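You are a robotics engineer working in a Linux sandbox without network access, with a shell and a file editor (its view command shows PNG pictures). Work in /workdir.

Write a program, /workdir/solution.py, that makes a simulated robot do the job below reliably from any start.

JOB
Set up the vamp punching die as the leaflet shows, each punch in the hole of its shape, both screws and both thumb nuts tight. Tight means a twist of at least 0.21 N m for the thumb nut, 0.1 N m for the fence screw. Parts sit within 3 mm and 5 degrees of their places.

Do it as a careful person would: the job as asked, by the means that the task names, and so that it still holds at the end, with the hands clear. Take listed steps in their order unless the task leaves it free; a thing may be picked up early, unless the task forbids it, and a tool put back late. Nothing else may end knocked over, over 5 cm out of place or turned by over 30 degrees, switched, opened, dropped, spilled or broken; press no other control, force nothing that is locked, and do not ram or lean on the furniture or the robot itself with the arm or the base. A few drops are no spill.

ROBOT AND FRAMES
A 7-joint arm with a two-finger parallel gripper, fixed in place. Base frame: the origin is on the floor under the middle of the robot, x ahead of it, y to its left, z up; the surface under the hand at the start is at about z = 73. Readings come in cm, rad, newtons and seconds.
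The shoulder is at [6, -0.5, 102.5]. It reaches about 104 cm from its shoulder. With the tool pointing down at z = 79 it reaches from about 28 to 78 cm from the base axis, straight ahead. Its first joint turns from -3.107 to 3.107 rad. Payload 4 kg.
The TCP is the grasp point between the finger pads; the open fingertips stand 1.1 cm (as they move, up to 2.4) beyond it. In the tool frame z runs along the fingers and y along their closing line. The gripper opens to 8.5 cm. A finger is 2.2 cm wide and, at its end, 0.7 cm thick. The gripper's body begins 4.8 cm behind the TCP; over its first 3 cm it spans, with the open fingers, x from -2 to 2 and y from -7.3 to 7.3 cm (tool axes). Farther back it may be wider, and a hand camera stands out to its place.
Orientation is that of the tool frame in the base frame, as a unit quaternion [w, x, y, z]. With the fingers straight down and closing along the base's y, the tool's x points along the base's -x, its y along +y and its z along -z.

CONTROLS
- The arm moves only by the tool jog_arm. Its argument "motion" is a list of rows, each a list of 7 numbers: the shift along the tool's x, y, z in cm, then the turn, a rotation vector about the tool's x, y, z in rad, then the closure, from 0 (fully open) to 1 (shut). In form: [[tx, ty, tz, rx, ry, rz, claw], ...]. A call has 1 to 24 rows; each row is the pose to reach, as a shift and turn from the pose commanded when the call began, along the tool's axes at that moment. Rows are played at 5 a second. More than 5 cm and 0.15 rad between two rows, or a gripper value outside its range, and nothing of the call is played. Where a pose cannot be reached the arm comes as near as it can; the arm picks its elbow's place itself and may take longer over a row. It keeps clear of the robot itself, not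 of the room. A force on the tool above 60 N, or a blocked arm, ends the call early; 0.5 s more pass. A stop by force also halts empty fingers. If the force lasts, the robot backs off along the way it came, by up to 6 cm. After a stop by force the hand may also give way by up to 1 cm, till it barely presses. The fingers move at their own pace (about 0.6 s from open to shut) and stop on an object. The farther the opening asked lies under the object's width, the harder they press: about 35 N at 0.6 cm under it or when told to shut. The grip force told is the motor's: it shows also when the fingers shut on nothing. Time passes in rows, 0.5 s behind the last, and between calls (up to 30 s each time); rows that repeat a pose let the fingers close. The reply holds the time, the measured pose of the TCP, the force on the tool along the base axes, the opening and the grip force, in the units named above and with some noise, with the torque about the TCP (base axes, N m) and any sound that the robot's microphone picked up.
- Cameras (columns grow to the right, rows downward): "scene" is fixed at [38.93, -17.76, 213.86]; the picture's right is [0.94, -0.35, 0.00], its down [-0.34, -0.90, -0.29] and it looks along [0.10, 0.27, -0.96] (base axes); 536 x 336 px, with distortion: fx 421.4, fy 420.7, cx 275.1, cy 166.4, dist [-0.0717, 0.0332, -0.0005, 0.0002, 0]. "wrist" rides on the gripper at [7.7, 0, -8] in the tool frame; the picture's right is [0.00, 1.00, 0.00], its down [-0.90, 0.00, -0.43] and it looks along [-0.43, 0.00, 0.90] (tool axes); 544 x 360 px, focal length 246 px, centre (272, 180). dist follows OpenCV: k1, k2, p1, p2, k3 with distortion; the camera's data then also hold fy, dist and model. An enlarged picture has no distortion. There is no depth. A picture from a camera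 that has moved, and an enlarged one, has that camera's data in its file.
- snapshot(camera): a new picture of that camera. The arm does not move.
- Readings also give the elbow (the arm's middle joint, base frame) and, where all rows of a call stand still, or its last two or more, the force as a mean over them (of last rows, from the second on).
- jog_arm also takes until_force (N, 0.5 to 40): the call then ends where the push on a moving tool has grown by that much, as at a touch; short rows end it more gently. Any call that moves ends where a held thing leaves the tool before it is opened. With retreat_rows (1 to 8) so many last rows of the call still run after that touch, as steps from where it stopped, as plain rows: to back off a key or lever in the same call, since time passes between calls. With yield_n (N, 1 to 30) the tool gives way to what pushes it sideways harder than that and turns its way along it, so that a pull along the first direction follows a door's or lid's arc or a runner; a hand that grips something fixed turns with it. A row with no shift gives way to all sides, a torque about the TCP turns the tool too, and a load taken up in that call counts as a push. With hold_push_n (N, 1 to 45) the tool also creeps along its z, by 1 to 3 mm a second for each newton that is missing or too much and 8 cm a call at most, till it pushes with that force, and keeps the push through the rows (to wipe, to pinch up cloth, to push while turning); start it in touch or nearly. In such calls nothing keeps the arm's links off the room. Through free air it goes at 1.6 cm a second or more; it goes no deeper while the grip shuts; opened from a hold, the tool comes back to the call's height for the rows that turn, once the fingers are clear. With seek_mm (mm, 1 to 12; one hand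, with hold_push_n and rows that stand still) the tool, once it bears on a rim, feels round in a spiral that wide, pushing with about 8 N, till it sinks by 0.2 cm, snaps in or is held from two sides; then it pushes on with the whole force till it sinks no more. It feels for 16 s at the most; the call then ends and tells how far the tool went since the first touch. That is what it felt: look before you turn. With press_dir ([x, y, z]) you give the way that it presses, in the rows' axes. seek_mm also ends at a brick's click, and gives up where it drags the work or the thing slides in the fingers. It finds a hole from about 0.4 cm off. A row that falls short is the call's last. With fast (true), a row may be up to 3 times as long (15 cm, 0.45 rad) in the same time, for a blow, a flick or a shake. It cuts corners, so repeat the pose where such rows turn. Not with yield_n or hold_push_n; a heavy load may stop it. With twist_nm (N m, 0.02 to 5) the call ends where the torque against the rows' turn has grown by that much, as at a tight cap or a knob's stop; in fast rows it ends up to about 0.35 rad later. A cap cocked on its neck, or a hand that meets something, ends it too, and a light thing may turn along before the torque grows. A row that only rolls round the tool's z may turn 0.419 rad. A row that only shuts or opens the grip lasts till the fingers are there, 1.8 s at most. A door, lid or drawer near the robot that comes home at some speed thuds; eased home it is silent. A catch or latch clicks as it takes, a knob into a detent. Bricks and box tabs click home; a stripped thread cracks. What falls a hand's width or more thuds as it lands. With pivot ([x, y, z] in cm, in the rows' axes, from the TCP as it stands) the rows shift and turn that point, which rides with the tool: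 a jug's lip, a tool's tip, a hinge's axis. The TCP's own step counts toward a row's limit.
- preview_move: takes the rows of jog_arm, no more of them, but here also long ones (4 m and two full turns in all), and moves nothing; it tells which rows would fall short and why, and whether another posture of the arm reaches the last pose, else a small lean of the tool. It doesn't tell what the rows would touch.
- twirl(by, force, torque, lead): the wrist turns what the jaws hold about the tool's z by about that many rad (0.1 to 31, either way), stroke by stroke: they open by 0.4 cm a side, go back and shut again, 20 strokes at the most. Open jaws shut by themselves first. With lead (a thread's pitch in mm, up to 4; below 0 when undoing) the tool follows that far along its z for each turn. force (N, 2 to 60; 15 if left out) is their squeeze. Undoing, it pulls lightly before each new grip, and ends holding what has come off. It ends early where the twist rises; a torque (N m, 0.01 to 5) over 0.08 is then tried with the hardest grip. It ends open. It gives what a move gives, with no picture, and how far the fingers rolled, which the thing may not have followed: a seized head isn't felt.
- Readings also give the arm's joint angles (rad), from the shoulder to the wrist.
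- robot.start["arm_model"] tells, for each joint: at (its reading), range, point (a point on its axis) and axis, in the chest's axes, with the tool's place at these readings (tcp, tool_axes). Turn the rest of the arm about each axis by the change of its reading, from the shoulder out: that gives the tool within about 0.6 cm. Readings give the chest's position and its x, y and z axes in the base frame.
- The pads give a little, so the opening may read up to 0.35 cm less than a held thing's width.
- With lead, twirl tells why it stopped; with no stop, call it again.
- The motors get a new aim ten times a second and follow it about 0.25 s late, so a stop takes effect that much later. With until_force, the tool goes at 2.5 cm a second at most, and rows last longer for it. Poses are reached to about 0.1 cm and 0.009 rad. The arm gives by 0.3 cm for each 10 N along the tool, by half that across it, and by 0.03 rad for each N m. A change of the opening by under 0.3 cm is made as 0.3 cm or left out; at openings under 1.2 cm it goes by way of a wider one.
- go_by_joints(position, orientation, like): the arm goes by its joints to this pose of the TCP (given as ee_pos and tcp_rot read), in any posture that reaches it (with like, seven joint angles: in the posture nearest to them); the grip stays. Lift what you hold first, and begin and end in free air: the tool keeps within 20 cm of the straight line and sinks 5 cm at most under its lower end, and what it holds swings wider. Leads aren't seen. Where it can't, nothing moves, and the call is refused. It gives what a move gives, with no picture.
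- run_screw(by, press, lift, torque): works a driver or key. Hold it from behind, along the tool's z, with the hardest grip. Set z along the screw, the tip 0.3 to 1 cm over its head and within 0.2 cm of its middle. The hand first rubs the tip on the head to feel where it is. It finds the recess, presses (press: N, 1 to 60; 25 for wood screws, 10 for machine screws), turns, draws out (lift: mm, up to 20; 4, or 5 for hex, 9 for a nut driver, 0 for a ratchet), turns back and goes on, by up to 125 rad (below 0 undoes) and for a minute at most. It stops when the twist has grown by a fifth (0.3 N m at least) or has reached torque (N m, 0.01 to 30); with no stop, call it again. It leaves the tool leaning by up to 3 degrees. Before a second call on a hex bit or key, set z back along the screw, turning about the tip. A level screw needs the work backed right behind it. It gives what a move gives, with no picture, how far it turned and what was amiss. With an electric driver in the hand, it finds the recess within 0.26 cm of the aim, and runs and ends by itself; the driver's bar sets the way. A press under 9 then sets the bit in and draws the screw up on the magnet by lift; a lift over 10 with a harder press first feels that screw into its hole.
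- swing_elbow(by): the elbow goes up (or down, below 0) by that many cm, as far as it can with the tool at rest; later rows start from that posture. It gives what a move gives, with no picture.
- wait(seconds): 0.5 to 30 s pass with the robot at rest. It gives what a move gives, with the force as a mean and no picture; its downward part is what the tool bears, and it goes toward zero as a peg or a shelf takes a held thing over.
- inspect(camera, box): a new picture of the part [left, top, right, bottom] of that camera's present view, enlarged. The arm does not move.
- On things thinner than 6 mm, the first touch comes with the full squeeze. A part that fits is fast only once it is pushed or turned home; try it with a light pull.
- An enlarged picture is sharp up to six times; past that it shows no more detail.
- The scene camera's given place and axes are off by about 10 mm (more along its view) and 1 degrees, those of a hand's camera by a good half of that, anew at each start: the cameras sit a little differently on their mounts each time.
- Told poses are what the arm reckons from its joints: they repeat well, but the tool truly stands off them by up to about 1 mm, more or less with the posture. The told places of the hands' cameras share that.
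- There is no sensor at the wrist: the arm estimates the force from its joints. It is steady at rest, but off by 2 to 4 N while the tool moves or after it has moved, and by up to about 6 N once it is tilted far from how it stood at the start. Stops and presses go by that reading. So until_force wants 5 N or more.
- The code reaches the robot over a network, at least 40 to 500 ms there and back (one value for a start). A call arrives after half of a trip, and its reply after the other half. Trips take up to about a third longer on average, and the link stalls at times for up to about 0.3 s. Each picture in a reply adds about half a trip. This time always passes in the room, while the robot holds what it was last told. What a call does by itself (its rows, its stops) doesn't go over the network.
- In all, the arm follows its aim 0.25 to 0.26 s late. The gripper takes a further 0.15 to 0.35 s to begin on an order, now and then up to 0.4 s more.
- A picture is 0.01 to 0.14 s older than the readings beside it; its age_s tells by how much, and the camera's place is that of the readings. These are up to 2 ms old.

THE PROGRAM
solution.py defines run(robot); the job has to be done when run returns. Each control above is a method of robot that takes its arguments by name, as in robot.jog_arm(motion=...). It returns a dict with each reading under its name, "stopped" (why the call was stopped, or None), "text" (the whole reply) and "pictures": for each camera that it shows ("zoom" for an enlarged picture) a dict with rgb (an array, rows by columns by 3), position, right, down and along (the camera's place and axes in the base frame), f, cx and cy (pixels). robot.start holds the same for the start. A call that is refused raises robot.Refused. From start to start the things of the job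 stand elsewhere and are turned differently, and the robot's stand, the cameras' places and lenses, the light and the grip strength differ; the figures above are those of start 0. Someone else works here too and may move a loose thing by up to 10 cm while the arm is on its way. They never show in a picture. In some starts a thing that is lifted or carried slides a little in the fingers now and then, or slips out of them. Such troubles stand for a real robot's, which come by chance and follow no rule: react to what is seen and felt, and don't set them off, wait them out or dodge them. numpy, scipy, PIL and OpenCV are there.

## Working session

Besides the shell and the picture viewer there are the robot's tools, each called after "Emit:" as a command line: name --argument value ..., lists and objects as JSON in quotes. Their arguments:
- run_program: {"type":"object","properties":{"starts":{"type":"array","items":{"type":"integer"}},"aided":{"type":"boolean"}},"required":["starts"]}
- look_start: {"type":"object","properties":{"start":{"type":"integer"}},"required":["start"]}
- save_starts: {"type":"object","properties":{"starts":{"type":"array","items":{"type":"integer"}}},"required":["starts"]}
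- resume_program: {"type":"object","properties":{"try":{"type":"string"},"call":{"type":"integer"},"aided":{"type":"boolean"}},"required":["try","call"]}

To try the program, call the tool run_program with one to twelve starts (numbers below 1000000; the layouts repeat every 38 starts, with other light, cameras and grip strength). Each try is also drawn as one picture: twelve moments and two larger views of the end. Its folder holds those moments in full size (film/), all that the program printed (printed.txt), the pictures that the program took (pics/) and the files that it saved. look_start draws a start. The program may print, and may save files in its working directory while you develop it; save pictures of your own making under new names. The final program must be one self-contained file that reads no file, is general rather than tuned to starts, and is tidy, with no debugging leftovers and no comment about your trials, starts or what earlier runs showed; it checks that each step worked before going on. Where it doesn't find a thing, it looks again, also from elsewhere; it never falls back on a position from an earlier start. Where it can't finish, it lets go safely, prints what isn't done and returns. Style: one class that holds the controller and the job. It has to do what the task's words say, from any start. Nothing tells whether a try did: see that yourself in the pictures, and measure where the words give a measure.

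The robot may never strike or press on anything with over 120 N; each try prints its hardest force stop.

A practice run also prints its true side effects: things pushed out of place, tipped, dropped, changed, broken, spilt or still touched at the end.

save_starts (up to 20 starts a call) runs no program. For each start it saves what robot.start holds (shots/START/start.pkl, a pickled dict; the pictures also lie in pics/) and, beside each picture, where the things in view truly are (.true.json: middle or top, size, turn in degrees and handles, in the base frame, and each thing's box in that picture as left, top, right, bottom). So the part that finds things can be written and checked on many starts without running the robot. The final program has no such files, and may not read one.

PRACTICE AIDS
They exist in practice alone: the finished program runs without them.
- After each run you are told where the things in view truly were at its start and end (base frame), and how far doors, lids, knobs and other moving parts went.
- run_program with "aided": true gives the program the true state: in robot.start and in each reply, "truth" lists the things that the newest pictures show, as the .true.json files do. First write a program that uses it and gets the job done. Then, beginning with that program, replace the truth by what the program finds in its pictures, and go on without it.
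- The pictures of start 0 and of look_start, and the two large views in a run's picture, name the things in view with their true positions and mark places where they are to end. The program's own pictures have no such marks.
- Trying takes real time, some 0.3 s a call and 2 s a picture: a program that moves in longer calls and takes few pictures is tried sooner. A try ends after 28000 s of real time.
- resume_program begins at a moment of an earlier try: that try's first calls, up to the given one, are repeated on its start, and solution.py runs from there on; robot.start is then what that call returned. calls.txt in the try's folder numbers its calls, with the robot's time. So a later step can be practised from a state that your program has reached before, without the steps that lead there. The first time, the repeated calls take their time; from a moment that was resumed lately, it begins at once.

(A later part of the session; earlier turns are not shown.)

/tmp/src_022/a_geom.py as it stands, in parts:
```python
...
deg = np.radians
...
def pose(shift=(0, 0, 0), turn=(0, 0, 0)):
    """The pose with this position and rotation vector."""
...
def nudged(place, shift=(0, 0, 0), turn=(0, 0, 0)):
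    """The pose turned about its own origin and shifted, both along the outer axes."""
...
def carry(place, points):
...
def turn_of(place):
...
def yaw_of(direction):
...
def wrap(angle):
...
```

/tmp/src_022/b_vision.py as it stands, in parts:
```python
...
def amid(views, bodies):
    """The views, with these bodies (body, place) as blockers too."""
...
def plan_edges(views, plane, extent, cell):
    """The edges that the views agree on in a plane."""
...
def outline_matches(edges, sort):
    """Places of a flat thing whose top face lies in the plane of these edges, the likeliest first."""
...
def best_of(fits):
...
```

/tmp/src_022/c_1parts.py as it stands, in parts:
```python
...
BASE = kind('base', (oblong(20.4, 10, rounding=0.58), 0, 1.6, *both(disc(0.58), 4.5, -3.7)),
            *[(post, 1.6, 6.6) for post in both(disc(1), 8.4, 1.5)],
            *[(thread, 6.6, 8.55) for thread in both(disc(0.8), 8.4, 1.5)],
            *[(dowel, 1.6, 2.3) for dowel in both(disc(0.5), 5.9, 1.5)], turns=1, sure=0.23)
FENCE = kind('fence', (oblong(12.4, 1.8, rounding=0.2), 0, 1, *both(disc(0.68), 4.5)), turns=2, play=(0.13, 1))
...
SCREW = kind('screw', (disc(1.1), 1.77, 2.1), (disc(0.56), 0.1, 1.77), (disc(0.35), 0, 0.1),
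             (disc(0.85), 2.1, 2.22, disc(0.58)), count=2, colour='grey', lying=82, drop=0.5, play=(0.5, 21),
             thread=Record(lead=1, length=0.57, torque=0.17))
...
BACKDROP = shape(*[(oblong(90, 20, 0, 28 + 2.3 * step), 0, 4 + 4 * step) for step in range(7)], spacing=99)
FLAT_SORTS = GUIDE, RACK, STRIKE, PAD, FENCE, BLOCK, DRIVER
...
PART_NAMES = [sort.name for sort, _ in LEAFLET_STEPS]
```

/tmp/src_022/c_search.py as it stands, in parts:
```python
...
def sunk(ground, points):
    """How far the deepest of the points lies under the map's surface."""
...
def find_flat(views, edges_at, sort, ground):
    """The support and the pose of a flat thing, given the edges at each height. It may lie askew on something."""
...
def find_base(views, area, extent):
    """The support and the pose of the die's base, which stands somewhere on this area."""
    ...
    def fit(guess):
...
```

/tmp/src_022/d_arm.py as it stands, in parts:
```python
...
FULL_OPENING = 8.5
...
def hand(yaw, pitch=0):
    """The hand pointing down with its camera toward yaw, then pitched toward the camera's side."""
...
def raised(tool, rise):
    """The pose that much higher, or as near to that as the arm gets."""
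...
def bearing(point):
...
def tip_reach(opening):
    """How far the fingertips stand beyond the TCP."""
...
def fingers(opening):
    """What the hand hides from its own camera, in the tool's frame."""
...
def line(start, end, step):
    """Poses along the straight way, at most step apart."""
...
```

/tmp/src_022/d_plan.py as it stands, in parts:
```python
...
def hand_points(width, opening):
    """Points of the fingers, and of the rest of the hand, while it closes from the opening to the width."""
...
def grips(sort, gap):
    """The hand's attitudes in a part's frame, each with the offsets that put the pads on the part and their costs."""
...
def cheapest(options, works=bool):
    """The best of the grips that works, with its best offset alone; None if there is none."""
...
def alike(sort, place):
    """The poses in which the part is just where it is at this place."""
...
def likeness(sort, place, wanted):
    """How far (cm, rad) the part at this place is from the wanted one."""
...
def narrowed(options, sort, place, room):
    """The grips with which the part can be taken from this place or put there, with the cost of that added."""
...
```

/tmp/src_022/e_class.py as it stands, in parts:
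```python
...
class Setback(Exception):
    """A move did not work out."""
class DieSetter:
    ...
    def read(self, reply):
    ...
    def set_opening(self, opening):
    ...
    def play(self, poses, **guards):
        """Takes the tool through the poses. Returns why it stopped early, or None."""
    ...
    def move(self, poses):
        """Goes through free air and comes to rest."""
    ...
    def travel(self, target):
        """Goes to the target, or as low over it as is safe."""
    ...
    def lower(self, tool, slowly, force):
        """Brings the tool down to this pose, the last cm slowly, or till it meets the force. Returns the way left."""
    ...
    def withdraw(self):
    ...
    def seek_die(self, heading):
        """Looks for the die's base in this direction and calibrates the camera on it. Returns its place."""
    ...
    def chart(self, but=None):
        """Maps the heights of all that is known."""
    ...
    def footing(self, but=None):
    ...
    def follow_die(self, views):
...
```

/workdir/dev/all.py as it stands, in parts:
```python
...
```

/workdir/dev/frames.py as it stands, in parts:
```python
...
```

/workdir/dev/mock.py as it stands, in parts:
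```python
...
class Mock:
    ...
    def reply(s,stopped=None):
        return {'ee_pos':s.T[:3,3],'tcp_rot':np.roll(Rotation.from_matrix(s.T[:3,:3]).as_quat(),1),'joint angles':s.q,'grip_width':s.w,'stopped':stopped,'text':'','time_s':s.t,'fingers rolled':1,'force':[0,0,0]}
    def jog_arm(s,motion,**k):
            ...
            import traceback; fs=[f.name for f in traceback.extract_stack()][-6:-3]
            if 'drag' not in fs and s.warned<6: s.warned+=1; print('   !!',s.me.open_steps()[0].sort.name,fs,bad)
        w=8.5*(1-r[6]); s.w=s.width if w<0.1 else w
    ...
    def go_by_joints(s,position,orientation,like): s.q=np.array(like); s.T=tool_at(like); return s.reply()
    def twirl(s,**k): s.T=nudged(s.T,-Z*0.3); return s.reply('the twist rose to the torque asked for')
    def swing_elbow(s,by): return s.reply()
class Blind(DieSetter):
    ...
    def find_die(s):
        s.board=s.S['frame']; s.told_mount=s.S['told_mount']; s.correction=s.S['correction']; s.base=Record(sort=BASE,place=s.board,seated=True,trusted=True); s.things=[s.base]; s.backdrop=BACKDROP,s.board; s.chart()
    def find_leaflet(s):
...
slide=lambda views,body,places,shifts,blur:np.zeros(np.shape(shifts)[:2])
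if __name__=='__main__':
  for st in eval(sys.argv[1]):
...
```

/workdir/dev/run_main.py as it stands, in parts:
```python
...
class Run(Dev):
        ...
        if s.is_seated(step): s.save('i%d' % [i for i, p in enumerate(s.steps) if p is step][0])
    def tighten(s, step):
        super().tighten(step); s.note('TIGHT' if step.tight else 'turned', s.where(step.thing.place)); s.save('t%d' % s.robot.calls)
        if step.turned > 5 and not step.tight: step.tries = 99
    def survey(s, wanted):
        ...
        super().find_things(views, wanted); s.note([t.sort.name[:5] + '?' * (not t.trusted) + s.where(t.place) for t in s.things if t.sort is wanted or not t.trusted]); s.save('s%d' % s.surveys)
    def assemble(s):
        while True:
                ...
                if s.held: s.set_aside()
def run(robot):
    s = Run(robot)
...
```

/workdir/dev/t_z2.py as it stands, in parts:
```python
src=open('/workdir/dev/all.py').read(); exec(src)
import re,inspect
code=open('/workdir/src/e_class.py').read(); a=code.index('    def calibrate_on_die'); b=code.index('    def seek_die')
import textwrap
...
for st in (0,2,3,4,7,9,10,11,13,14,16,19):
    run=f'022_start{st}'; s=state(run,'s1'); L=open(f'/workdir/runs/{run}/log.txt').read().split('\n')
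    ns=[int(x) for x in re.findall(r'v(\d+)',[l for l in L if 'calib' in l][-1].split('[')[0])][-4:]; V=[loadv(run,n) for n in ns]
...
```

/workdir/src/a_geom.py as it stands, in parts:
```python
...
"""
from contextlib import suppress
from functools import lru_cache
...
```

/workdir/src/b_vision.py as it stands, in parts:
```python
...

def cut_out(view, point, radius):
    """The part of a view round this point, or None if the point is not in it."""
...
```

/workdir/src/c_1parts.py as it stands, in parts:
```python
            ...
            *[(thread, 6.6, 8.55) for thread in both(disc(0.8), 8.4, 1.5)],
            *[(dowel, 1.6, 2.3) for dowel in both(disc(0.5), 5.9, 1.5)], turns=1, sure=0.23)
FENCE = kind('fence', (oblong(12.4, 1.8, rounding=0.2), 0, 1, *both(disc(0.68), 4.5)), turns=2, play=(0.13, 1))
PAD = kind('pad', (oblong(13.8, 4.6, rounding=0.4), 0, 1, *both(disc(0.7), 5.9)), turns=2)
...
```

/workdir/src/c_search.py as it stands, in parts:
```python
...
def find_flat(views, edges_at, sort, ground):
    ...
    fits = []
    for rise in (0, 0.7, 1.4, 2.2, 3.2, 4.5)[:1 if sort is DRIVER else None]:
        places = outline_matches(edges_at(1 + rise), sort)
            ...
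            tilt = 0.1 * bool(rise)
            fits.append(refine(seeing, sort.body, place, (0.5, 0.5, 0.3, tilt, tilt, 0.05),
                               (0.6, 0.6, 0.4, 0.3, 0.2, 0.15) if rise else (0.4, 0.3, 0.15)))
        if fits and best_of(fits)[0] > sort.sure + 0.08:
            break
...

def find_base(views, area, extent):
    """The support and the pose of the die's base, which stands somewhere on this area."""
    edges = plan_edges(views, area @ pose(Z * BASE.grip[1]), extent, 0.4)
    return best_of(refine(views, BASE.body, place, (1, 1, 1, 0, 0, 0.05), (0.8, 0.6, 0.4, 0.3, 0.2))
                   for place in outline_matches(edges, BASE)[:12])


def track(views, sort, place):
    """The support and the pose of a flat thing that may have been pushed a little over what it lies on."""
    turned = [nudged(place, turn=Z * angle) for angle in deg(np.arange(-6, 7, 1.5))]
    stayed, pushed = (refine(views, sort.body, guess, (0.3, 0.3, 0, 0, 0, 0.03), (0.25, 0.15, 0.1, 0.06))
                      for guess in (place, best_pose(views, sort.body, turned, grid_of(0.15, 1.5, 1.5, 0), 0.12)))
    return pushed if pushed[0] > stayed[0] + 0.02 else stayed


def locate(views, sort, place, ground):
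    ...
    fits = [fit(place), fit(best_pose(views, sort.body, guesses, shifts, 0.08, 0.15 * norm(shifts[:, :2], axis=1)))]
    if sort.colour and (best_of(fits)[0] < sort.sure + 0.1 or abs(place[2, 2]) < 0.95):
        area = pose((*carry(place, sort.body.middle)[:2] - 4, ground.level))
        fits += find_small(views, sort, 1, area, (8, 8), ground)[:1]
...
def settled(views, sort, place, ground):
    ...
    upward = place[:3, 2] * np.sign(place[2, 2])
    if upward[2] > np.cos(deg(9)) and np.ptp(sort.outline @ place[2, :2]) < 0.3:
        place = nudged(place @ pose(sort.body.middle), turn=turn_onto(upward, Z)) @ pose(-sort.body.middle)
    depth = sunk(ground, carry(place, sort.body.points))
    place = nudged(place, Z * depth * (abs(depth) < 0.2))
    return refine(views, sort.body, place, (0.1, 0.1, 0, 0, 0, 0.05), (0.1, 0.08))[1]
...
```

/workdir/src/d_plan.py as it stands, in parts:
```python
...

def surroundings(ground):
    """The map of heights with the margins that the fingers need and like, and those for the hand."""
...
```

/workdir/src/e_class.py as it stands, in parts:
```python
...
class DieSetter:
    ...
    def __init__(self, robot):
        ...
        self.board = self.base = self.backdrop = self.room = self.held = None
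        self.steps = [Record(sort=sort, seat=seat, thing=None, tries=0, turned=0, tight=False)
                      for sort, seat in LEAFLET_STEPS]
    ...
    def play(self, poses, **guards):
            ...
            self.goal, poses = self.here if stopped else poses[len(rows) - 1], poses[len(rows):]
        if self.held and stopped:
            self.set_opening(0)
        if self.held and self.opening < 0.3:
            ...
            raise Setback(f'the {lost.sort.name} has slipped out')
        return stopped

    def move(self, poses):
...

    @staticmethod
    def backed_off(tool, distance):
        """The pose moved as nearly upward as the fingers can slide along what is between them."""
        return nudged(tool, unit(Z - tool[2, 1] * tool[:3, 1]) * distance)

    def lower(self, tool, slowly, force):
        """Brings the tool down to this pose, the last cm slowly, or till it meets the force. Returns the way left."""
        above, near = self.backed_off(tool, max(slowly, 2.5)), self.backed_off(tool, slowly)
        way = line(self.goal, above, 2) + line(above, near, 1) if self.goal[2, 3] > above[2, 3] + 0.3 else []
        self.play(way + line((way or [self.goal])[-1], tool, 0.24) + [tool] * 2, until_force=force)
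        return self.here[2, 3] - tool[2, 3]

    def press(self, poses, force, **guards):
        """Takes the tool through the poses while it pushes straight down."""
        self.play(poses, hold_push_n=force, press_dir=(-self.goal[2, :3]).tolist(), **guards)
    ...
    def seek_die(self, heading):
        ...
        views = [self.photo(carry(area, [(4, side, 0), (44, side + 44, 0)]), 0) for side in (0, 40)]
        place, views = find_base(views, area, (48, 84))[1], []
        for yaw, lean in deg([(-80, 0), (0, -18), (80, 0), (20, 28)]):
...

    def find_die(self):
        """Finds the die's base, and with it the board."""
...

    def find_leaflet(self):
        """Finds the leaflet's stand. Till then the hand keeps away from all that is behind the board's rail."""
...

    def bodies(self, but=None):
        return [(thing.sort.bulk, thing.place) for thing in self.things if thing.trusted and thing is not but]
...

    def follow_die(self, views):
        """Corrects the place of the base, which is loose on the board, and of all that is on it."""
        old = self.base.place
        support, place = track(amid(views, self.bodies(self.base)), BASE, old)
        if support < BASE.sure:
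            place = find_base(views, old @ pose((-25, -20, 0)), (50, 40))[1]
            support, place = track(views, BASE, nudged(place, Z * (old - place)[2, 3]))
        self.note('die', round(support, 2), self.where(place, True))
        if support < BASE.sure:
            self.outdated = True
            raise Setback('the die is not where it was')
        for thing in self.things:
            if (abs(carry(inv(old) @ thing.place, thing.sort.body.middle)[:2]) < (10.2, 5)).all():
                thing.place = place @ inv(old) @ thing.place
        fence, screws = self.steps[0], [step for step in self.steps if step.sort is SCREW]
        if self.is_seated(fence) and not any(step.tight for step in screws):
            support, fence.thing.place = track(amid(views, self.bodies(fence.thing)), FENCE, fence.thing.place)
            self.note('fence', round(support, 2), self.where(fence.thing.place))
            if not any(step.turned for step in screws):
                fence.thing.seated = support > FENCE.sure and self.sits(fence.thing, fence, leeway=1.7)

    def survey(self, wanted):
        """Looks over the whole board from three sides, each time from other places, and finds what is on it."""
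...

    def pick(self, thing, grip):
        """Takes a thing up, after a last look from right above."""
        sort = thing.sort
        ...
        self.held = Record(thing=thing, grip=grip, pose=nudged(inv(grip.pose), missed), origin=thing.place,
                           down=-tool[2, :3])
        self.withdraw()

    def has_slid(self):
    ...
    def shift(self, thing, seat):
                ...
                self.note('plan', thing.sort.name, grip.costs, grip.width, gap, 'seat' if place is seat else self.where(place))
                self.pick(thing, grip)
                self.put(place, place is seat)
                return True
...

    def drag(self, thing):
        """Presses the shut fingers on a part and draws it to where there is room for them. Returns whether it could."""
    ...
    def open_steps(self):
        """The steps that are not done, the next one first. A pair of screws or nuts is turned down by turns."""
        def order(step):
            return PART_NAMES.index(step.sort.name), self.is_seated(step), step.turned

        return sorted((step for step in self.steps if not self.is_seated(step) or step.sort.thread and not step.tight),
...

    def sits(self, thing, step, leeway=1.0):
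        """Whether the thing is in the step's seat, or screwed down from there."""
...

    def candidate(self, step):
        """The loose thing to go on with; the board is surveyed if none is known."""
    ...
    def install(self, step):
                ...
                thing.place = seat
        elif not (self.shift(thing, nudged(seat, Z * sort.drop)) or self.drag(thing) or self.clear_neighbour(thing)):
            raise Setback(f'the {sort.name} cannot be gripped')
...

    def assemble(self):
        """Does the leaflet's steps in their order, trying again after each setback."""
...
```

```bash
cd /workdir; cat > /tmp/e1.py <<'EOF'
exec(open('/workdir/dev/sub.py').read())
sub(G,'from contextlib import suppress','import re\nfrom contextlib import suppress')
sub(C,"tries=0, turned=0, tight=False)","tries=0, firm=False, tight=False)")
# slips
block(C,"        if self.held and stopped:\n","        return stopped\n","""        if self.held and (self.opening < self.held.least or 'left the tool' in (stopped or '')):
            lost = self.held.thing
            self.forget(lost)
            self.release()
            raise Setback(f'the {lost.sort.name} has slipped out')
""")
# touch
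block(C,"    def find_die(self):","    def find_leaflet(self):",'''    def set_board(self, place):
        """Takes the die's base to be at this place, in the middle of the board."""
        self.board, self.backdrop = place, (BACKDROP, place)
        self.base = Record(sort=BASE, place=place, seated=True, trusted=True)
        self.things = [self.base]
        self.chart()

    def feel_level(self):
        """Touches the base with the shut fingers, which tells its height better than the pictures do."""
        point = carry(self.board, Z * (BASE.grip[1] + tip_reach(0)))
        self.claw = 1
        self.travel(raised(pose(point) @ hand(bearing(point)), 3))
        error = self.lower(pose(point - 0.5 * Z) @ hand(bearing(point)), 1, 7) - 0.5
        self.withdraw()
        self.note('level', self.board[2, 3], error)
        if abs(error) < 0.35:
            self.set_board(nudged(self.board, Z * error))

    def find_die(self):
        """Finds the die's base, and with it the board."""
        for heading in bearing(self.here[:3, 3]) + deg([0, -30, 30, -15, 15, -55]):
            with suppress(Setback):
                self.set_board(self.seek_die(heading))
                self.feel_level()
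                return
        raise Setback('the die is not to be found')

''')
block(C,"    def follow_die(self, views):","    def survey(self, wanted):",'''    def follow_die(self, views):
        """Corrects the place of the base, which is loose on the board, and of all that is on it."""
        old, seen = self.base.place, amid(views, self.bodies(self.base))
        support, place = track(seen, BASE, old)
        if support < 2 * BASE.sure:
            afar = find_base(views, old @ pose((-25, -20, 0)), (50, 40))[1]
            afar = nudged(afar, Z * (old - afar)[2, 3])
            carried = [(body, afar @ inv(old) @ spot) for body, spot in self.bodies(self.base) if self.is_on_die(spot)]
            support, place = best_of([(support, place), handicapped(track(amid(views, carried), BASE, afar), 0.05)])
        self.note('die', round(support, 2), self.where(place, True))
        if support < BASE.sure:
            self.outdated = True
            raise Setback('the die is not where it was')
        for thing in [thing for thing in self.things if self.is_on_die(thing.place)]:
            thing.place = place @ inv(old) @ thing.place
        fence = self.steps[0]
        if self.is_seated(fence) and not any(step.firm for step in self.steps):
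            support, fence.thing.place = track(amid(views, self.bodies(fence.thing)), FENCE, fence.thing.place)
            fence.thing.seated = support > FENCE.sure and self.sits(fence.thing, fence, 0.4)
            self.note('fence', round(support, 2), self.where(fence.thing.place), fence.thing.seated)

''')
sub(C,"    def bodies(self, but=None):",'''    def is_on_die(self, place):
        x, y, z = (inv(self.base.place) @ place)[:3, 3]
        return place is self.base.place or abs(x) < 10.2 and abs(y) < 5 and z > 0.5

    def bodies(self, but=None):''')
# grasp
sub(C,'''    def pick(self, thing, grip):
        """Takes a thing up, after a last look from right above."""''','''    def grasp(self, thing, grip):
        """Takes hold of a thing, after a last look from right above."""''')
sub(C,'''                           down=-tool[2, :3])
        self.withdraw()
''','''                           down=-tool[2, :3], least=max(0.3, self.opening - 0.6))
''')
sub(C,'''                self.pick(thing, grip)
''','''                self.grasp(thing, grip)
                self.withdraw()
''')
sub(C,"    def drag(self, thing):",'''    def slide_fence(self, thing, seat):
        """Slides the fence to its seat if it lies by it, as screws may stand in it. Returns whether it could."""
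        start, end = way_home(thing.place, seat)
        if norm((start - end)[:2, 3]) > 1.5 or abs(start - end)[2, 3] > 0.35 or start[2, 2] < np.cos(deg(10)):
            return False
        self.chart(but=thing)
        grip = cheapest(narrowed(grips(FENCE, 0.35), FENCE, thing.place, self.room))
        if not grip:
            return False
        self.grasp(thing, grip)
        first, (start, end) = self.goal, way_home(self.goal @ self.held.pose, seat)
        way = [place @ inv(start) @ first for place in line(start, end, 0.15)]
        stopped = self.play(way + way[-1:] * 2, until_force=15)
        self.note('slid', stopped, (end - start)[:3, 3] @ self.base.place[:3, :3], turn_of(end @ inv(start)))
        for moved in [thing] + [step.thing for step in self.steps if step.sort is SCREW and self.is_seated(step)]:
            moved.place = self.goal @ inv(first) @ moved.place
        self.release()
        return True

    def drag(self, thing):''')
sub(C,'''        """The steps that are not done, the next one first. A pair of screws or nuts is turned down by turns."""
        def order(step):
            return PART_NAMES.index(step.sort.name), self.is_seated(step), step.turned
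''','''        """The steps that are not done, the next one first. Of a pair of screws or nuts the higher one is turned."""
        def order(step):
            return PART_NAMES.index(step.sort.name), -step.thing.place[2, 3] if self.is_seated(step) else -np.inf
''')
block(C,"    def sits(self, thing, step, leeway=1.0):","    def candidate(self, step):",'''    @staticmethod
    def leeway(step):
        """By how many times its play a part may seem to be off: more when it is seen so again and again."""
        return min(1 + 0.1 * step.tries, 1.8)

    def sits(self, thing, step, extra=0.0):
        """Whether the thing is in the step's seat, or screwed down from there."""
        seat, leeway = self.seat(step), self.leeway(step) + extra
        if step.sort.thread:
            seat = nudged(seat, Z * min(0, thing.place[2, 3] - seat[2, 3]))
        gap, angle = likeness(step.sort, thing.place, seat)
        return gap < leeway * step.sort.play[0] and angle < leeway * deg(step.sort.play[1])

''')
block(C,"        elif not (self.shift(thing, nudged(seat, Z * sort.drop))","    def assemble(self):",'''        elif not (sort is FENCE and self.slide_fence(thing, seat) or self.shift(thing, nudged(seat, Z * sort.drop))
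                  or self.drag(thing) or self.clear_neighbour(thing)):
            raise Setback(f'the {sort.name} cannot be gripped')

    def tighten(self, step):
        """Turns a screw or nut on for a while, or sees that it is tight: down, and firm against the torque."""
        thing = step.thing
        self.examine(thing)
        thing.seated = self.sits(thing, step)
        home = self.base.place @ step.seat @ pose(-Z * step.sort.thread.length)
        step.firm = step.tight = step.firm and thing.seated and (thing.place - home)[2, 3] < 0.22 * self.leeway(step)
        if thing.seated and not step.tight and self.is_seated(self.steps[0]):
            step.firm = self.turn_down(thing, home)

    def turn_down(self, thing, home):
        """Twirls a screw or nut toward its home with the fingers. Returns whether it took the torque."""
        sort, thread, width = thing.sort, thing.sort.thread, np.ptp(thing.sort.outline[:, 0])
        self.chart(but=thing)
        left, yaw = (thing.place - home)[2, 3], bearing(home[:3, 3])
        aside = (carry(thing.place, Z * sort.grip[0]) - home[:3, 3]) * (1, 1, 0)
        if norm(aside) > 0.1:
            # The fingers close along the way the head is off, which sets it straight.
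            yaw += wrap(2 * (yaw_of(aside) - yaw) + np.pi) / 2
        # The fingertips reach past the head's lower edge, or as far as what is under it lets them.
        tool = pose(carry(home, Z * (sort.grip[0] + np.clip(left - 0.3, -0.1, 0.3) + tip_reach(width)))) @ hand(yaw)
        opening = width + 0.8 + 2 * norm(aside)
        self.claw = 1 - opening / FULL_OPENING
        self.travel(raised(tool, 3))
        short = self.lower(tool, 0.8, 7)
        if short > 0.35:
            raise Setback(f'the fingers meet something over the {sort.name}')
        self.move([nudged(self.goal, Z * (tool[2, 3] - self.goal[2, 3] + max(short, 0) + 0.03))])
        headroom = -sunk(self.room.ground, carry(self.here, hand_points(width, width + 0.8)[0]))
        lead = thread.lead * np.clip(headroom / 0.3, 0.1, 1)
        reply = self.read(self.robot.twirl(by=20, force=15, lead=float(lead), torque=thread.torque))
        self.note('twirl', reply['stopped'], reply['fingers rolled'], 'left', round(left, 2), 'short', round(short, 2), 'lead', round(lead, 2), aside)
        thing.place = nudged(home, Z * max(0, left - 0.1 * thread.lead * reply['fingers rolled'] / (2 * np.pi)))
        self.goal = self.here
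        self.set_opening(opening)
        self.withdraw()
        stopped = reply['stopped'] or ''
        reached = [float(torque) for torque in re.findall(r'at about (\\d*\\.?\\d+) N m', stopped)]
        return 'torque asked' in stopped or max(reached, default=0) > 0.8 * thread.torque

''')
sub(P,"turns=1, sure=0.23)","turns=1, sure=0.15)")
sub(P,"turns=2, play=(0.13, 1))","turns=2, play=(0.1, 0.8))")
sub(V,"def cut_out(view, point, radius):",'''def handicapped(fit, handicap):
    return fit[0] - handicap, fit[1]


def cut_out(view, point, radius):''')
sub(D,"def surroundings(ground):",'''def way_home(place, seat):
    """Of the fence's holes, the one that is nearest to where it belongs: its pose now and in the seat."""
    return min(((place @ hole, same @ hole) for same in alike(FENCE, seat) for hole in (pose(X * 4.5), pose(X * -4.5))),
               key=lambda ends: norm((ends[0] - ends[1])[:3, 3]))


def surroundings(ground):''')
# flat things
sub(S,"(0, 0.7, 1.4, 2.2, 3.2, 4.5)","(0, 0.7, 1.4, 2.2, 3.1, 4, 5, 6.2, 7.3, 8.4)")
sub(S,'''            fits.append(refine(seeing, sort.body, place, (0.5, 0.5, 0.3, tilt, tilt, 0.05),
                               (0.6, 0.6, 0.4, 0.3, 0.2, 0.15) if rise else (0.4, 0.3, 0.15)))
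''','''            fit = refine(seeing, sort.body, place, (0.5, 0.5, 0.3, tilt, tilt, 0.05),
                         (0.6, 0.6, 0.4, 0.3, 0.2, 0.15) if rise else (0.4, 0.3, 0.15))
            depth = np.percentile(sunk(ground, carry(fit[1], sort.body.points)[:, None]), 75)
            fits.append(handicapped(fit, 0.5 * max(0, depth - 0.35)))
''')
sub(S,'''    if sort.colour and (best_of(fits)[0] < sort.sure + 0.1 or abs(place[2, 2]) < 0.95):
''','''    if not sort.colour and best_of(fits)[0] < sort.sure + 0.15:
        fits.append(fit(track(views, sort, place)[1]))
    if sort.colour and (best_of(fits)[0] < sort.sure + 0.1 or abs(place[2, 2]) < 0.95):
''')
sub(S,"np.ptp(sort.outline @ place[2, :2]) < 0.3:","np.ptp(sort.outline @ place[2, :2]) < 0.42:")
sub(S,"(abs(depth) < 0.2))","(abs(depth) < 0.33))")
EOF
python /tmp/e1.py && grep -n "turned\|\.pick(" src/*.py dev/hooks.py dev/run_main.py dev/mock.py | cut -c1-160
```

```text
src/a_geom.py:37:    """The pose turned about its own origin and shifted, both along the outer axes."""
src/c_search.py:45:    """Ways that a part may be turned, with its axis at these angles from upright."""
src/c_search.py:127:    """The support and the pose of a part in its seat; a screw or nut may have been turned down from there."""
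src/c_search.py:142:    turned = [nudged(place, turn=Z * angle) for angle in deg(np.arange(-6, 7, 1.5))]
src/c_search.py:144:                      for guess in (place, best_pose(views, sort.body, turned, grid_of(0.15, 1.5, 1.5, 0), 0.12)))
src/c_search.py:182:    """The pose of a held part that may have slid down between the pads, or turned round the pinch.
src/d_arm.py:64:    """The level direction away from the robot at this point, turned to the left by so many degrees."""
src/d_plan.py:251:            turned = carry(tool, tips)
src/d_plan.py:252:            tool[:3, 3] = top - turned[turned[:, 2] < turned[:, 2].min() + 0.05].mean(0)
src/e_class.py:168:        """Two pictures of each subject (its points): from left and right of the middle, or as turned (degrees)."""
src/e_class.py:543:        """The steps that are not done, the next one first. Of a pair of screws or nuts the higher one is turned."""
dev/hooks.py:34:        st['steps'] = [dict(tries=p.tries, turned=p.turned, tight=p.tight, thing=next((i for i, t in enumerate(s.things) if t is p.thing), None)
dev/run_main.py:7:        super().tighten(step); s.note('TIGHT' if step.tight else 'turned', s.where(step.thing.place)); s.save('t%d' % s.robot.calls)
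dev/run_main.py:8:        if step.turned > 5 and not step.tight: step.tries = 99
dev/mock.py:50:    def pick(s,thing,grip): s.robot.width=grip.width; super().pick(thing,grip)
```

```bash
cd /workdir; cat > /tmp/e2.py <<'EOF'
exec(open('/workdir/dev/sub.py').read())
sub(C,'''        x, y, z = (inv(self.base.place) @ place)[:3, 3]
        return place is self.base.place or abs(x) < 10.2 and abs(y) < 5 and z > 0.5
''','''        return (abs(inv(self.base.place) @ place)[:2, 3] < (10.2, 5)).all()
''')
sub(C,"            afar = nudged(afar, Z * (old - afar)[2, 3])\n","            afar = nudged(afar, Z * (old - afar)[2, 3], Z * np.pi * (afar[:, 0] @ old[:, 0] < 0))\n")
sub(C,"self.move([nudged(self.goal, Z * (tool[2, 3] - self.goal[2, 3] + max(short, 0) + 0.03))])","self.move([nudged(tool, Z * (max(short, 0) + 0.03))])")
H='/workdir/dev/hooks.py'; R='/workdir/dev/run_main.py'; M='/workdir/dev/mock.py'
sub(H,"turned=p.turned","firm=p.firm")
block(R,"    def tighten(s, step):","    def survey(",'''    def tighten(s, step):
        super().tighten(step); s.note('TIGHT' if step.tight else 'turned', s.where(step.thing.place)); s.save('t%d' % s.robot.calls)
''')
block(R,"    def assemble(s):","def run(robot):","")
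sub(M,"def pick(s,thing,grip): s.robot.width=grip.width; super().pick(thing,grip)","def grasp(s,thing,grip): s.robot.width=grip.width; super().grasp(thing,grip)")
sub(M,"'fingers rolled':1,","'fingers rolled':16,")
sub(M,"s.base=Record(sort=BASE,place=s.board,seated=True,trusted=True); s.things=[s.base]; s.backdrop=BACKDROP,s.board; s.chart()","s.set_board(s.board); s.robot.width=0.; s.feel_level()")
sub(M,"if 'drag' not in fs and","if 'drag' not in fs and 'feel_level' not in fs and")
sub(M,"print('   !!',s.me.open_steps()[0].sort.name","print('   !!',(s.me.open_steps() or s.me.steps)[0].sort.name")
sub(M,"def twirl(s,**k): s.T=nudged(s.T,-Z*0.3); return s.reply('the twist rose to the torque asked for')","def twirl(s,**k): print('   twirl',k,s.me.where(s.T)); s.T=nudged(s.T,-Z*0.25*k['lead']); return s.reply('the twist rose to the torque asked for')")
EOF
python /tmp/e2.py; export OPENBLAS_NUM_THREADS=1; cat dev/all.py; cat dev/run_main.py; (timeout 560 python dev/mock.py 0, 2>&1 | tail -32)
```

```text
import glob
for f in sorted(glob.glob('/workdir/src/[a-y]_*.py'))+['/workdir/dev/vlib.py']: exec(compile(open(f).read(),f,'exec'))
import traceback
class Run(Dev):
    def install(s, step):
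        super().install(step)
        if s.is_seated(step): s.save('i%d' % [i for i, p in enumerate(s.steps) if p is step][0])
    def tighten(s, step):
        super().tighten(step); s.note('TIGHT' if step.tight else 'turned', s.where(step.thing.place)); s.save('t%d' % s.robot.calls)
    def survey(s, wanted):
        if s.surveys >= 10: raise RuntimeError('too many surveys')
        super().survey(wanted)
    def find_things(s, views, wanted):
        super().find_things(views, wanted); s.note([t.sort.name[:5] + '?' * (not t.trusted) + s.where(t.place) for t in s.things if t.sort is wanted or not t.trusted]); s.save('s%d' % s.surveys)
def run(robot):
    s = Run(robot)
    try: s.work()
    except Exception: s.note(traceback.format_exc()); print('stopped early')
   twirl {'by': 20, 'force': 15, 'lead': 1.0, 'torque': 0.17} [-4.5 -3.7  5.4]
   twirl {'by': 20, 'force': 15, 'lead': 1.0, 'torque': 0.17} [ 4.5 -3.7  5.4]
   twirl {'by': 20, 'force': 15, 'lead': 0.2511097666302457, 'torque': 0.17} [ 4.5 -3.7  5.2]
   twirl {'by': 20, 'force': 15, 'lead': 1.25, 'torque': 0.32} [-8.4  1.5 10.4]
   twirl {'by': 20, 'force': 15, 'lead': 1.25, 'torque': 0.32} [ 8.4  1.5 10.4]
   twirl {'by': 20, 'force': 15, 'lead': 1.25, 'torque': 0.32} [-8.4  1.5 10.2]
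   twirl {'by': 20, 'force': 15, 'lead': 1.25, 'torque': 0.32} [ 8.4  1.5 10.2]
The die is set up; both screws and both thumb nuts are tight.
0 calls 373 time 944 cpu 115
```

```bash
cd /workdir; sed -n 60,200p dev/vlib.py | cut -c1-220; ls runs/022_start3/state_s*; grep -n 'STATE s' runs/022_start3/log.txt | sed -E 's/ +v[0-9]+//g' | cut -c1-100
```

```text
        for u in np.arange(np.ceil(corner[0]/grid)*grid,corner[0]+extent[0],grid):
            for w in np.arange(np.ceil(corner[1]/grid)*grid,corner[1]+extent[1],grid):
                p=(int(round((u-corner[0])/cell)),size[1]-1-int(round((w-corner[1])/cell))); cv2.drawMarker(im,p,(255,0,255),cv2.MARKER_CROSS,7)
    return im
def strip(V,k,T,r=2.6,n=3,size=200,over=True):
    ims=[]
    for v in cut_outs(V,carry(T,k.body.middle),r)[:n]:
        sc=size/max(v.rgb.shape[:2]); im=draw(v,[(k.body,inv(v.eye)@T,v.blockers)] if over else [],sc)
        c=np.zeros((size,size,3),np.uint8); c[:im.shape[0],:im.shape[1]]=im[:size,:size]; ims.append(c)
    return ims+[np.zeros((size,size,3),np.uint8)]*(n-len(ims))
def offline(S,quiet=False):
    s=DieSetter.__new__(DieSetter); s.board=s.frame=S['frame']; s.steps=[]; s.correction=S['correction']; s.told_mount=S['told_mount']
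    s.things=[Record(sort=BASE,place=s.frame,seated=True,trusted=True)]; s.notes=[]; s.backdrop=STAND,s.frame@pose((3,22,-.9))@pose(turn=X*deg(60)); s.seat=s.wanted=None; s.note=(lambda *a: s.notes.append(a)) if quiet el
def describe(s,t):
    D=inv(s.frame)@t.place; return '%s%s[%.1f,%.1f,%.2f t%.0f]'%(t.sort.name[:5],'?'*(not t.trusted),*D[:3,3],np.degrees(np.arccos(np.clip(D[2,2],-1,1))))
def state(run,name=None):
    fs=sorted(glob.glob(f'/workdir/runs/{run}/state_s*.pkl')); st=pickle.load(open(f'/workdir/runs/{run}/state_{name}.pkl' if name else fs[0],'rb'))
    kinds={k.name:k for k in FLAT_SORTS+SMALL_SORTS+(BASE,)}; st['things']=[Record(**{**t,'sort':kinds[t['sort']]}) for t in st['things']]
    s=DieSetter.__new__(DieSetter); steps=st.pop('steps',None); vars(s).update(st); s.note=print; s.held=None; s.base=s.things[0]
    if 'frame' in st: s.board=st['frame']
    s.frame=s.base.place; s.where=lambda T,b=False: wh(s,T)
    s.steps=[Record(sort=k,seat=p,thing=None,tries=0,turned=0,tight=False) for k,p in LEAFLET_STEPS]
    for p,q in zip(s.steps,steps or []): vars(p).update(q); p.thing=None if q['thing'] is None else s.things[q['thing']]
    return s
def bright(im,g=0.6): return np.ascontiguousarray((255*(im/255)**g).astype(np.uint8))
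def lab(im,t): cv2.putText(im,str(t),(5,20),0,0.6,(255,0,255),2); return im
def wh(s,T):
    D=inv(s.frame)@T; return '[%.2f %.2f %.2f t%.0f h%.1f]'%(*D[:3,3],np.degrees(np.arccos(np.clip(D[2,2],-1,1))),np.degrees(np.arctan2(D[1,0],D[0,0])))
KINDS=lambda: {k.name:k for k in FLAT_SORTS+SMALL_SORTS}
def hands(name=None):
    H=[Record(**h) for f in 'ab' for h in pickle.load(open(f'/workdir/dev/hand_{f}.pkl','rb'))]
    H=[h for h in H if name is None or h.name.startswith(name)]
    for h in H: h.view=changed(loadv(h.run,h.n),eye=h.mount); h.sort=KINDS()[h.name]; h.tag=h.run[9:]+'/%d'%h.n
    return H
def tile(v,items,T,k,size=300,g=0.75,r=None):
    c=project(v,carry(inv(v.eye)@T,k.body.middle)); half=(r or k.body.radius+0.5)*v.f/carry(inv(v.eye)@T,k.body.middle)[2]
    sc=size/2/half; M=np.array([[sc,0,size/2-sc*c[0]],[0,sc,size/2-sc*c[1]]])
    w=changed(v,rgb=bright(cv2.warpAffine(v.rgb,M,(size,size),flags=cv2.INTER_CUBIC),g),f=v.f*sc,centre=(v.centre-c)*sc+size/2)
    return draw(w,[(b,inv(v.eye)@P_,v.blockers,*col) for b,P_,*col in items])
runs/022_start3/state_s1.pkl
runs/022_start3/state_s2.pkl
runs/022_start3/state_s3.pkl
runs/022_start3/state_s4.pkl
19:[58 t104 r466 c66] STATE s1 call 58
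147:[367 t1152 r3062 c235] STATE s2 call 367
219:[567 t1584 r3717 c295] STATE s3 call 567
286:[738 t1971 r4473 c370] STATE s4 call 738
```

```bash
cd /workdir; export OPENBLAS_NUM_THREADS=1; sed -i 's/turned=0,tight=False/firm=False,tight=False/' dev/vlib.py; cat > dev/t_flat.py <<'EOF'
exec(open('/workdir/dev/all.py').read())
import re
def survey_views(run,k):
    """views of the k-th survey"""
    txt=open(f'/workdir/runs/{run}/log.txt').read(); i=txt.index(f'STATE s{k} '); ns=[int(n) for n in re.findall(r' v(\d+)',txt[:i])]
    cnt=(18 if (k-1)%3<2 else 24)+(4 if k>1 else 0); return ns[-cnt:]
if __name__=='__main__':
  for run,k in eval(sys.argv[1]):
    s=state(run,f's{k}'); ns=survey_views(run,k); V=[loadv(run,n) for n in ns]; old=[t for t in s.things if not t.seated and not t.sort.colour]
    s.things=[t for t in s.things if t.seated]; t0=time.process_time()
    area, extent = s.board @ pose((-54, -27, 0)), (108, 46)
    edges_at = lru_cache(lambda height: plan_edges(V, area @ pose(Z * height), extent, 0.3)); out=[]
    for sort in FLAT_SORTS:
        if any(t.sort is sort for t in s.things): continue
        f=find_flat(amid(V,s.bodies()+[s.backdrop]),edges_at,sort,s.footing()); o=[t for t in old if t.sort is sort]
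        if f and f[0][0]>sort.sure: s.things.append(Record(sort=sort,place=f[0][1],seated=False,trusted=True))
        d=likeness(sort,f[0][1],o[0].place)[0] if o and f else 9
        out.append('%s %.2f'%(sort.name[:6],f[0][0])+(wh(s,f[0][1])+'was'+(wh(s,o[0].place) if o else '-') if d>0.15 else '') if f else sort.name+' none')
    print(run[4:],k,ns[0],*out,'%.0fs'%(time.process_time()-t0),flush=True)
EOF
python dev/t_flat.py "[('022_start3',4),('022_start3',3),('022_start3',2)]+[('022_start%d'%i,1) for i in (0,2,4,7,9,10,11,13,14,16,19)]"
```

```text
start3 4 251 rack 0.73 strike 0.56[0.11 -0.17 6.38 t1 h11.7]was[0.04 2.09 4.35 t2 h0.1] screw  0.64 screwd 0.40 26s
start3 3 179 rack 0.71 strike 0.58 screw  0.65 screwd 0.37 9s
start3 2 110 guide  0.69 rack 0.71 strike 0.64 screw  0.64 screwd 0.35 13s
start0 1 9 guide  0.66 rack 0.75 strike 0.62 pad 0.71 fence 0.65 screw  0.69 screwd 0.42 13s
start2 1 17 guide  0.61 rack 0.69 strike 0.57 pad 0.64 fence 0.64 screw  0.60 screwd 0.41 13s
start4 1 9 guide  0.68 rack 0.76 strike 0.63 pad 0.72 fence 0.69 screw  0.67 screwd 0.39 13s
start7 1 9 guide  0.68 rack 0.73 strike 0.62 pad 0.70 fence 0.67 screw  0.65 screwd 0.42 12s
start9 1 9 guide  0.62 rack 0.68 strike 0.56 pad 0.64 fence 0.63 screw  0.65 screwd 0.42 12s
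start10 1 9 guide  0.67 rack 0.69 strike 0.58 pad 0.69 fence 0.60 screw  0.62 screwd 0.40 13s
start11 1 9 guide  0.68 rack 0.74 strike 0.62 pad 0.68 fence 0.69 screw  0.70 screwd 0.42 13s
start13 1 9 guide  0.71 rack 0.76 strike 0.65 pad 0.71 fence 0.74 screw  0.69 screwd 0.48 11s
start14 1 9 guide  0.56 rack 0.70 strike 0.54 pad 0.57 fence 0.57 screw  0.60 screwd 0.43 13s
start16 1 9 guide  0.66 rack 0.69 strike 0.62 pad 0.64 fence 0.69 screw  0.63 screwd 0.41 12s
start19 1 9 guide  0.66 rack 0.73 strike 0.64 pad 0.71 fence 0.67 screw  0.66 screwd 0.41 12s
```

```bash
cd /workdir; export OPENBLAS_NUM_THREADS=1; cat > dev/t_follow.py <<'EOF'
exec(open('/workdir/dev/all.py').read())
import re
for st in eval(sys.argv[2]):
    run='%s_start%d'%(sys.argv[1],st); txt=open(f'/workdir/runs/{run}/log.txt').read(); names=re.findall(r'STATE (\S+) ',txt); out=[]
    for name in [n for n in names if n[0]!='s'][-7::3]:
      for push in (0,6):
        s=state(run,name); i=txt.rindex(f'STATE {name} '); ns=[int(n) for n in re.findall(r' v(\d+)',txt[:i])][-4:]; V=[loadv(run,n) for n in ns[::2]]
        notes=[]; s.note=lambda *a: notes.append(a); true=s.base.place; t0=time.process_time()
        M=true@pose((push*.8,push*.5,0),Z*push*.05)@inv(true)
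        for t in [t for t in s.things if s.is_on_die(t.place)]: t.place=M@t.place
        try: s.follow_die(V)
        except Setback as e: notes.append(e)
        out.append('%s %.2f d%.2f/%.0fs'%(name if not push else ' pushed',notes[0][1],norm((s.base.place-true)[:3,3]),time.process_time()-t0))
    print(st,*out,flush=True)
EOF
python dev/t_follow.py 022 "(0,2,7,10,11,13,16,19)"
```

```text
0 i17 0.29 d0.00/2s  pushed 0.24 d0.00/2s t741 0.26 d0.00/2s  pushed 0.21 d0.00/3s t776 0.27 d0.00/3s  pushed 0.22 d0.00/3s
2 i14 0.32 d0.00/1s  pushed 0.27 d0.01/2s t771 0.20 d0.01/2s  pushed 0.26 d3.62/2s t828 0.26 d3.79/2s  pushed 0.18 d0.00/2s
7 i15 0.31 d0.00/1s  pushed 0.26 d0.00/2s t775 0.24 d0.00/2s  pushed 0.18 d0.00/2s t823 0.25 d0.00/2s  pushed 0.20 d0.01/2s
10 i16 0.33 d0.00/1s  pushed 0.28 d0.00/2s t915 0.35 d0.00/1s  pushed 0.30 d0.00/2s t947 0.32 d0.00/1s  pushed 0.27 d0.00/3s
11 i18 0.35 d0.00/1s  pushed 0.24 d9.99/2s t733 0.36 d0.00/1s  pushed 0.24 d9.99/2s t765 0.36 d0.00/1s  pushed 0.23 d10.01/2s
13 i18 0.26 d0.00/2s  pushed 0.21 d0.00/2s t1117 0.27 d0.00/3s  pushed 0.22 d0.00/3s t1152 0.26 d0.00/3s  pushed 0.21 d0.00/3s
16 i17 0.26 d0.00/3s  pushed 0.21 d0.00/3s t907 0.29 d0.00/3s  pushed 0.23 d0.00/3s t942 0.29 d0.00/3s  pushed 0.23 d0.00/3s
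19 i16 0.29 d0.00/3s  pushed 0.24 d0.00/2s t768 0.30 d0.00/2s  pushed 0.25 d0.00/2s t803 0.29 d0.00/2s  pushed 0.24 d0.00/3s
```

```bash
cd /workdir; export OPENBLAS_NUM_THREADS=1; cat > /tmp/t_back.py <<'EOF'
exec(open('/workdir/dev/all.py').read())
import re
def backing(self, views, place):
    motion = place @ inv(self.base.place)
    parts = [(thing.sort.body, motion @ thing.place) for thing in self.things if thing.seated]
    return np.mean([refine(amid(views, [other for other in parts if other is not part]), *part, (0.1, 0.1, 0.1, 0, 0, 0), (0.15,))[0] for part in parts])
for st in (0,2,7,10,11,13,16,19):
    run='022_start%d'%st; txt=open(f'/workdir/runs/{run}/log.txt').read(); names=re.findall(r'STATE (\S+) ',txt); out=[]
    names=[n for n in names if n[0]!='s']
    for name in names[::max(1,len(names)//4)]+names[-1:]:
        s=state(run,name); i=txt.rindex(f'STATE {name} '); ns=[int(n) for n in re.findall(r' v(\d+)',txt[:i])][-4:]; V=[loadv(run,n) for n in ns[::2]]
        old=s.base.place; t0=time.process_time(); b=backing(s,V,old); dt=time.process_time()-t0
        edges = plan_edges(V, old @ pose((-25, -20, 1.6)), (50,40), 0.4)
        C=[refine(V, BASE.body, p, (1, 1, 0, 0, 0, 0.05), (0.8, 0.6, 0.4, 0.3, 0.2))[1] for p in outline_matches(edges, BASE)[:16] if p[:,0]@old[:,0]>0]
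        bs=[(backing(s,V,p),norm((p-old)[:3,3])) for p in C]
        out.append('%s %.2f far%.2f near%.2f'%(name,b,max([x for x,d in bs if d>.3]+[0]),max([x for x,d in bs if d<=.3]+[0])))
    print(st,*out,'%.1fs'%dt,sep=' | ',flush=True)
EOF
python /tmp/t_back.py
```

```text
0 | i0 0.60 far0.27 near0.60 | t227 0.66 far0.15 near0.66 | i6 0.44 far0.07 near0.44 | i15 0.21 far0.05 near0.21 | t776 0.26 far0.05 near0.25 | 0.4s
2 | i0 0.53 far0.23 near0.53 | t253 0.61 far0.17 near0.61 | i4 0.36 far0.05 near0.36 | i11 0.43 far0.07 near0.43 | t784 0.21 far0.07 near0.19 | t828 0.23 far0.06 near0.20 | 0.5s
7 | i0 0.56 far0.23 near0.56 | t230 0.58 far0.15 near0.58 | i3 0.71 far0.16 near0.71 | i11 0.49 far0.08 near0.48 | t788 0.22 far0.07 near0.21 | t823 0.23 far0.05 near0.23 | 0.4s
10 | i0 0.57 far0.22 near0.57 | t306 0.60 far0.15 near0.60 | i5 0.44 far0.11 near0.44 | i14 0.21 far0.08 near0.21 | t947 0.26 far0.08 near0.27 | 0.3s
11 | i0 0.59 far0.26 near0.59 | t252 0.67 far0.18 near0.67 | i9 0.48 far0.11 near0.47 | i17 0.25 far0.05 near0.25 | t765 0.27 far0.06 near0.27 | 0.3s
13 | i0 0.60 far0.27 near0.60 | t325 0.57 far0.17 near0.57 | i9 0.44 far0.08 near0.44 | i17 0.20 far0.05 near0.20 | t1152 0.22 far0.05 near0.22 | 0.4s
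16 | i0 0.59 far0.22 near0.59 | t306 0.62 far0.21 near0.62 | i5 0.41 far0.09 near0.41 | i13 0.46 far0.11 near0.46 | t920 0.24 far0.05 near0.23 | t942 0.23 far0.05 near0.23 | 0.6s
19 | i0 0.58 far0.27 near0.58 | t246 0.60 far0.18 near0.60 | i6 0.45 far0.08 near0.45 | i14 0.20 far0.05 near0.20 | t803 0.24 far0.05 near0.22 | t803 0.24 far0.05 near0.22 | 0.3s
```

```bash
cd /workdir; export OPENBLAS_NUM_THREADS=1; cat > /tmp/e3.py <<'EOF'
exec(open('/workdir/dev/sub.py').read())
block(S,"def find_base(views, area, extent):","def track(",'''def find_base(views, area, extent):
    """Likely (support, pose) of the die's base, which stands somewhere on this area."""
    edges = plan_edges(views, area @ pose(Z * BASE.grip[1]), extent, 0.4)
    return [refine(views, BASE.body, place, (1, 1, 1, 0, 0, 0.05), (0.8, 0.6, 0.4, 0.3, 0.2))
            for place in outline_matches(edges, BASE)[:14]]


def backing(views, parts, motion):
    """How well the views bear out a stack of parts (body, place) after this motion."""
    parts = [(body, motion @ place) for body, place in parts]
    return np.mean([refine(amid(views, parts[:i] + parts[i + 1:]), *part, (0.1, 0.1, 0.1, 0, 0, 0), (0.15,))[0]
                    for i, part in enumerate(parts)])


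''')
sub(C,"place, views = find_base(views, area, (48, 84))[1], []","place, views = best_of(find_base(views, area, (48, 84)))[1], []")
block(C,"        old, seen = self.base.place, amid(","        self.note('die'",'''        old, stack = self.base.place, [(thing.sort.body, thing.place) for thing in self.things if thing.seated]
        place = track(amid(views, self.bodies(self.base)), BASE, old)[1]
        support = backing(views, stack, place @ inv(old))
        if support < 0.35:
            places = [nudged(afar, Z * (old - afar)[2, 3]) for _, afar in find_base(views, old @ pose((-25, -20, 0)), (50, 40))]
            rival, afar = best_of((backing(views, stack, afar @ inv(old)), afar) for afar in places)
            if rival > 1.3 * support:
                support, place = rival, afar
''')
sub(P,"turns=1, sure=0.15)","turns=1, sure=0.13)")
block(V,"def handicapped(","def cut_out(view, point","")
sub(S,'''            fit = refine(seeing, sort.body, place, (0.5, 0.5, 0.3, tilt, tilt, 0.05),
                         (0.6, 0.6, 0.4, 0.3, 0.2, 0.15) if rise else (0.4, 0.3, 0.15))
            depth = np.percentile(sunk(ground, carry(fit[1], sort.body.points)[:, None]), 75)
            fits.append(handicapped(fit, 0.5 * max(0, depth - 0.35)))
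''','''            support, place = refine(seeing, sort.body, place, (0.5, 0.5, 0.3, tilt, tilt, 0.05),
                                    (0.6, 0.6, 0.4, 0.3, 0.2, 0.15) if rise else (0.4, 0.3, 0.15))
            depth = np.percentile(sunk(ground, carry(place, sort.body.points)[:, None]), 75)
            fits.append((support - 0.5 * max(0, depth - 0.35), place))
''')
EOF
python /tmp/e3.py; python dev/t_follow.py 022 "(0,2,7,11,13)"
```

```text
0 i17 0.25 d0.00/10s  pushed 0.24 d0.01/10s t741 0.26 d0.00/9s  pushed 0.25 d0.03/7s t776 0.26 d0.00/8s  pushed 0.25 d0.04/8s
2 i14 0.18 d0.00/7s  pushed 0.18 d0.05/7s t771 0.18 d0.01/8s  pushed 0.21 d0.06/8s t828 0.23 d0.00/7s  pushed 0.22 d0.07/9s
7 i15 0.21 d0.00/7s  pushed 0.21 d0.04/7s t775 0.23 d0.00/9s  pushed 0.20 d0.11/9s t823 0.23 d0.00/9s  pushed 0.23 d0.06/7s
11 i18 0.26 d0.00/7s  pushed 0.26 d0.02/8s t733 0.26 d0.00/9s  pushed 0.27 d0.01/6s t765 0.27 d0.00/6s  pushed 0.27 d0.01/9s
13 i18 0.21 d0.00/8s  pushed 0.21 d0.03/8s t1117 0.21 d0.00/8s  pushed 0.21 d0.05/8s t1152 0.22 d0.00/8s  pushed 0.22 d0.04/8s
```

```bash
cd /workdir; export OPENBLAS_NUM_THREADS=1; cat > /tmp/e4.py <<'EOF'
exec(open('/workdir/dev/sub.py').read())
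block(S,"def backing(views, parts, motion):","def track(","")
block(C,"    def follow_die(self, views):","        fence = self.steps[0]",'''    def backing(self, views, place):
        """How well the views bear out the die at this place, with all that is seated on it."""
        motion = place @ inv(self.base.place)
        parts = [(thing.sort.body, motion @ thing.place) for thing in self.things if thing.seated]
        return np.mean([refine(amid(views, parts[:i] + parts[i + 1:]), *part, (0.1, 0.1, 0.1, 0, 0, 0), (0.15,))[0]
                        for i, part in enumerate(parts)])

    def move_die(self, place):
        motion = place @ inv(self.base.place)
        for thing in [thing for thing in self.things if (abs(inv(self.base.place) @ thing.place)[:2, 3] < (10, 5)).all()]:
            thing.place = motion @ thing.place

    def follow_die(self, views):
        """Corrects the place of the base, which is loose on the board, and of all that is on it."""
        base = self.base
        place = track(amid(views, self.bodies(base)), BASE, base.place)[1]
        support = self.backing(views, place)
        if support < 0.7 * base.support:
            fits = find_base(views, base.place @ pose((-25, -20, 0)), (50, 40))
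            places = [nudged(afar, Z * (base.place - afar)[2, 3]) for _, afar in fits]
            rival, afar = best_of((self.backing(views, afar), afar) for afar in places)
            if rival > max(1.3 * support, BASE.sure):
                self.move_die(afar)
                support, place = rival, track(amid(views, self.bodies(base)), BASE, afar)[1]
        self.note('die', round(support, 2), self.where(place, True))
        if support < BASE.sure:
            self.outdated = True
            raise Setback('the die is not where it was')
        base.support = support
        self.move_die(place)
''')
block(C,"    def is_on_die(self, place):","    def bodies(self","")
sub(C,"place=place, seated=True, trusted=True)","place=place, seated=True, trusted=True, support=0.6)")
sub(P,"turns=1, sure=0.13)","turns=1, sure=0.11)")
sub('/workdir/dev/t_follow.py',"        for t in [t for t in s.things if s.is_on_die(t.place)]: t.place=M@t.place","        s.move_die(M@true); s.base.support=0.24")
EOF
python /tmp/e4.py; python dev/t_follow.py 022 "(0,2,7,11,13)"; grep -n "BASE.sure" src/*.py | cut -c1-140
```

```text
0 i17 0.25 d0.00/1s  pushed 0.24 d0.00/8s t741 0.26 d0.00/1s  pushed 0.25 d0.00/9s t776 0.26 d0.00/1s  pushed 0.25 d0.00/10s
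2 i14 0.18 d0.00/1s  pushed 0.18 d0.01/9s t771 0.18 d0.01/1s  pushed 0.21 d0.01/11s t828 0.23 d0.00/1s  pushed 0.22 d0.00/10s
7 i15 0.21 d0.00/1s  pushed 0.21 d0.00/9s t775 0.23 d0.00/1s  pushed 0.20 d0.00/9s t823 0.23 d0.00/1s  pushed 0.23 d0.01/8s
11 i18 0.26 d0.00/1s  pushed 0.26 d0.00/8s t733 0.26 d0.00/1s  pushed 0.27 d0.00/8s t765 0.27 d0.00/1s  pushed 0.27 d0.00/7s
13 i18 0.21 d0.00/1s  pushed 0.21 d0.00/8s t1117 0.21 d0.00/1s  pushed 0.21 d0.00/9s t1152 0.22 d0.00/1s  pushed 0.22 d0.00/10s
src/e_class.py:315:            if rival > max(1.3 * support, BASE.sure):
src/e_class.py:319:        if support < BASE.sure:
```

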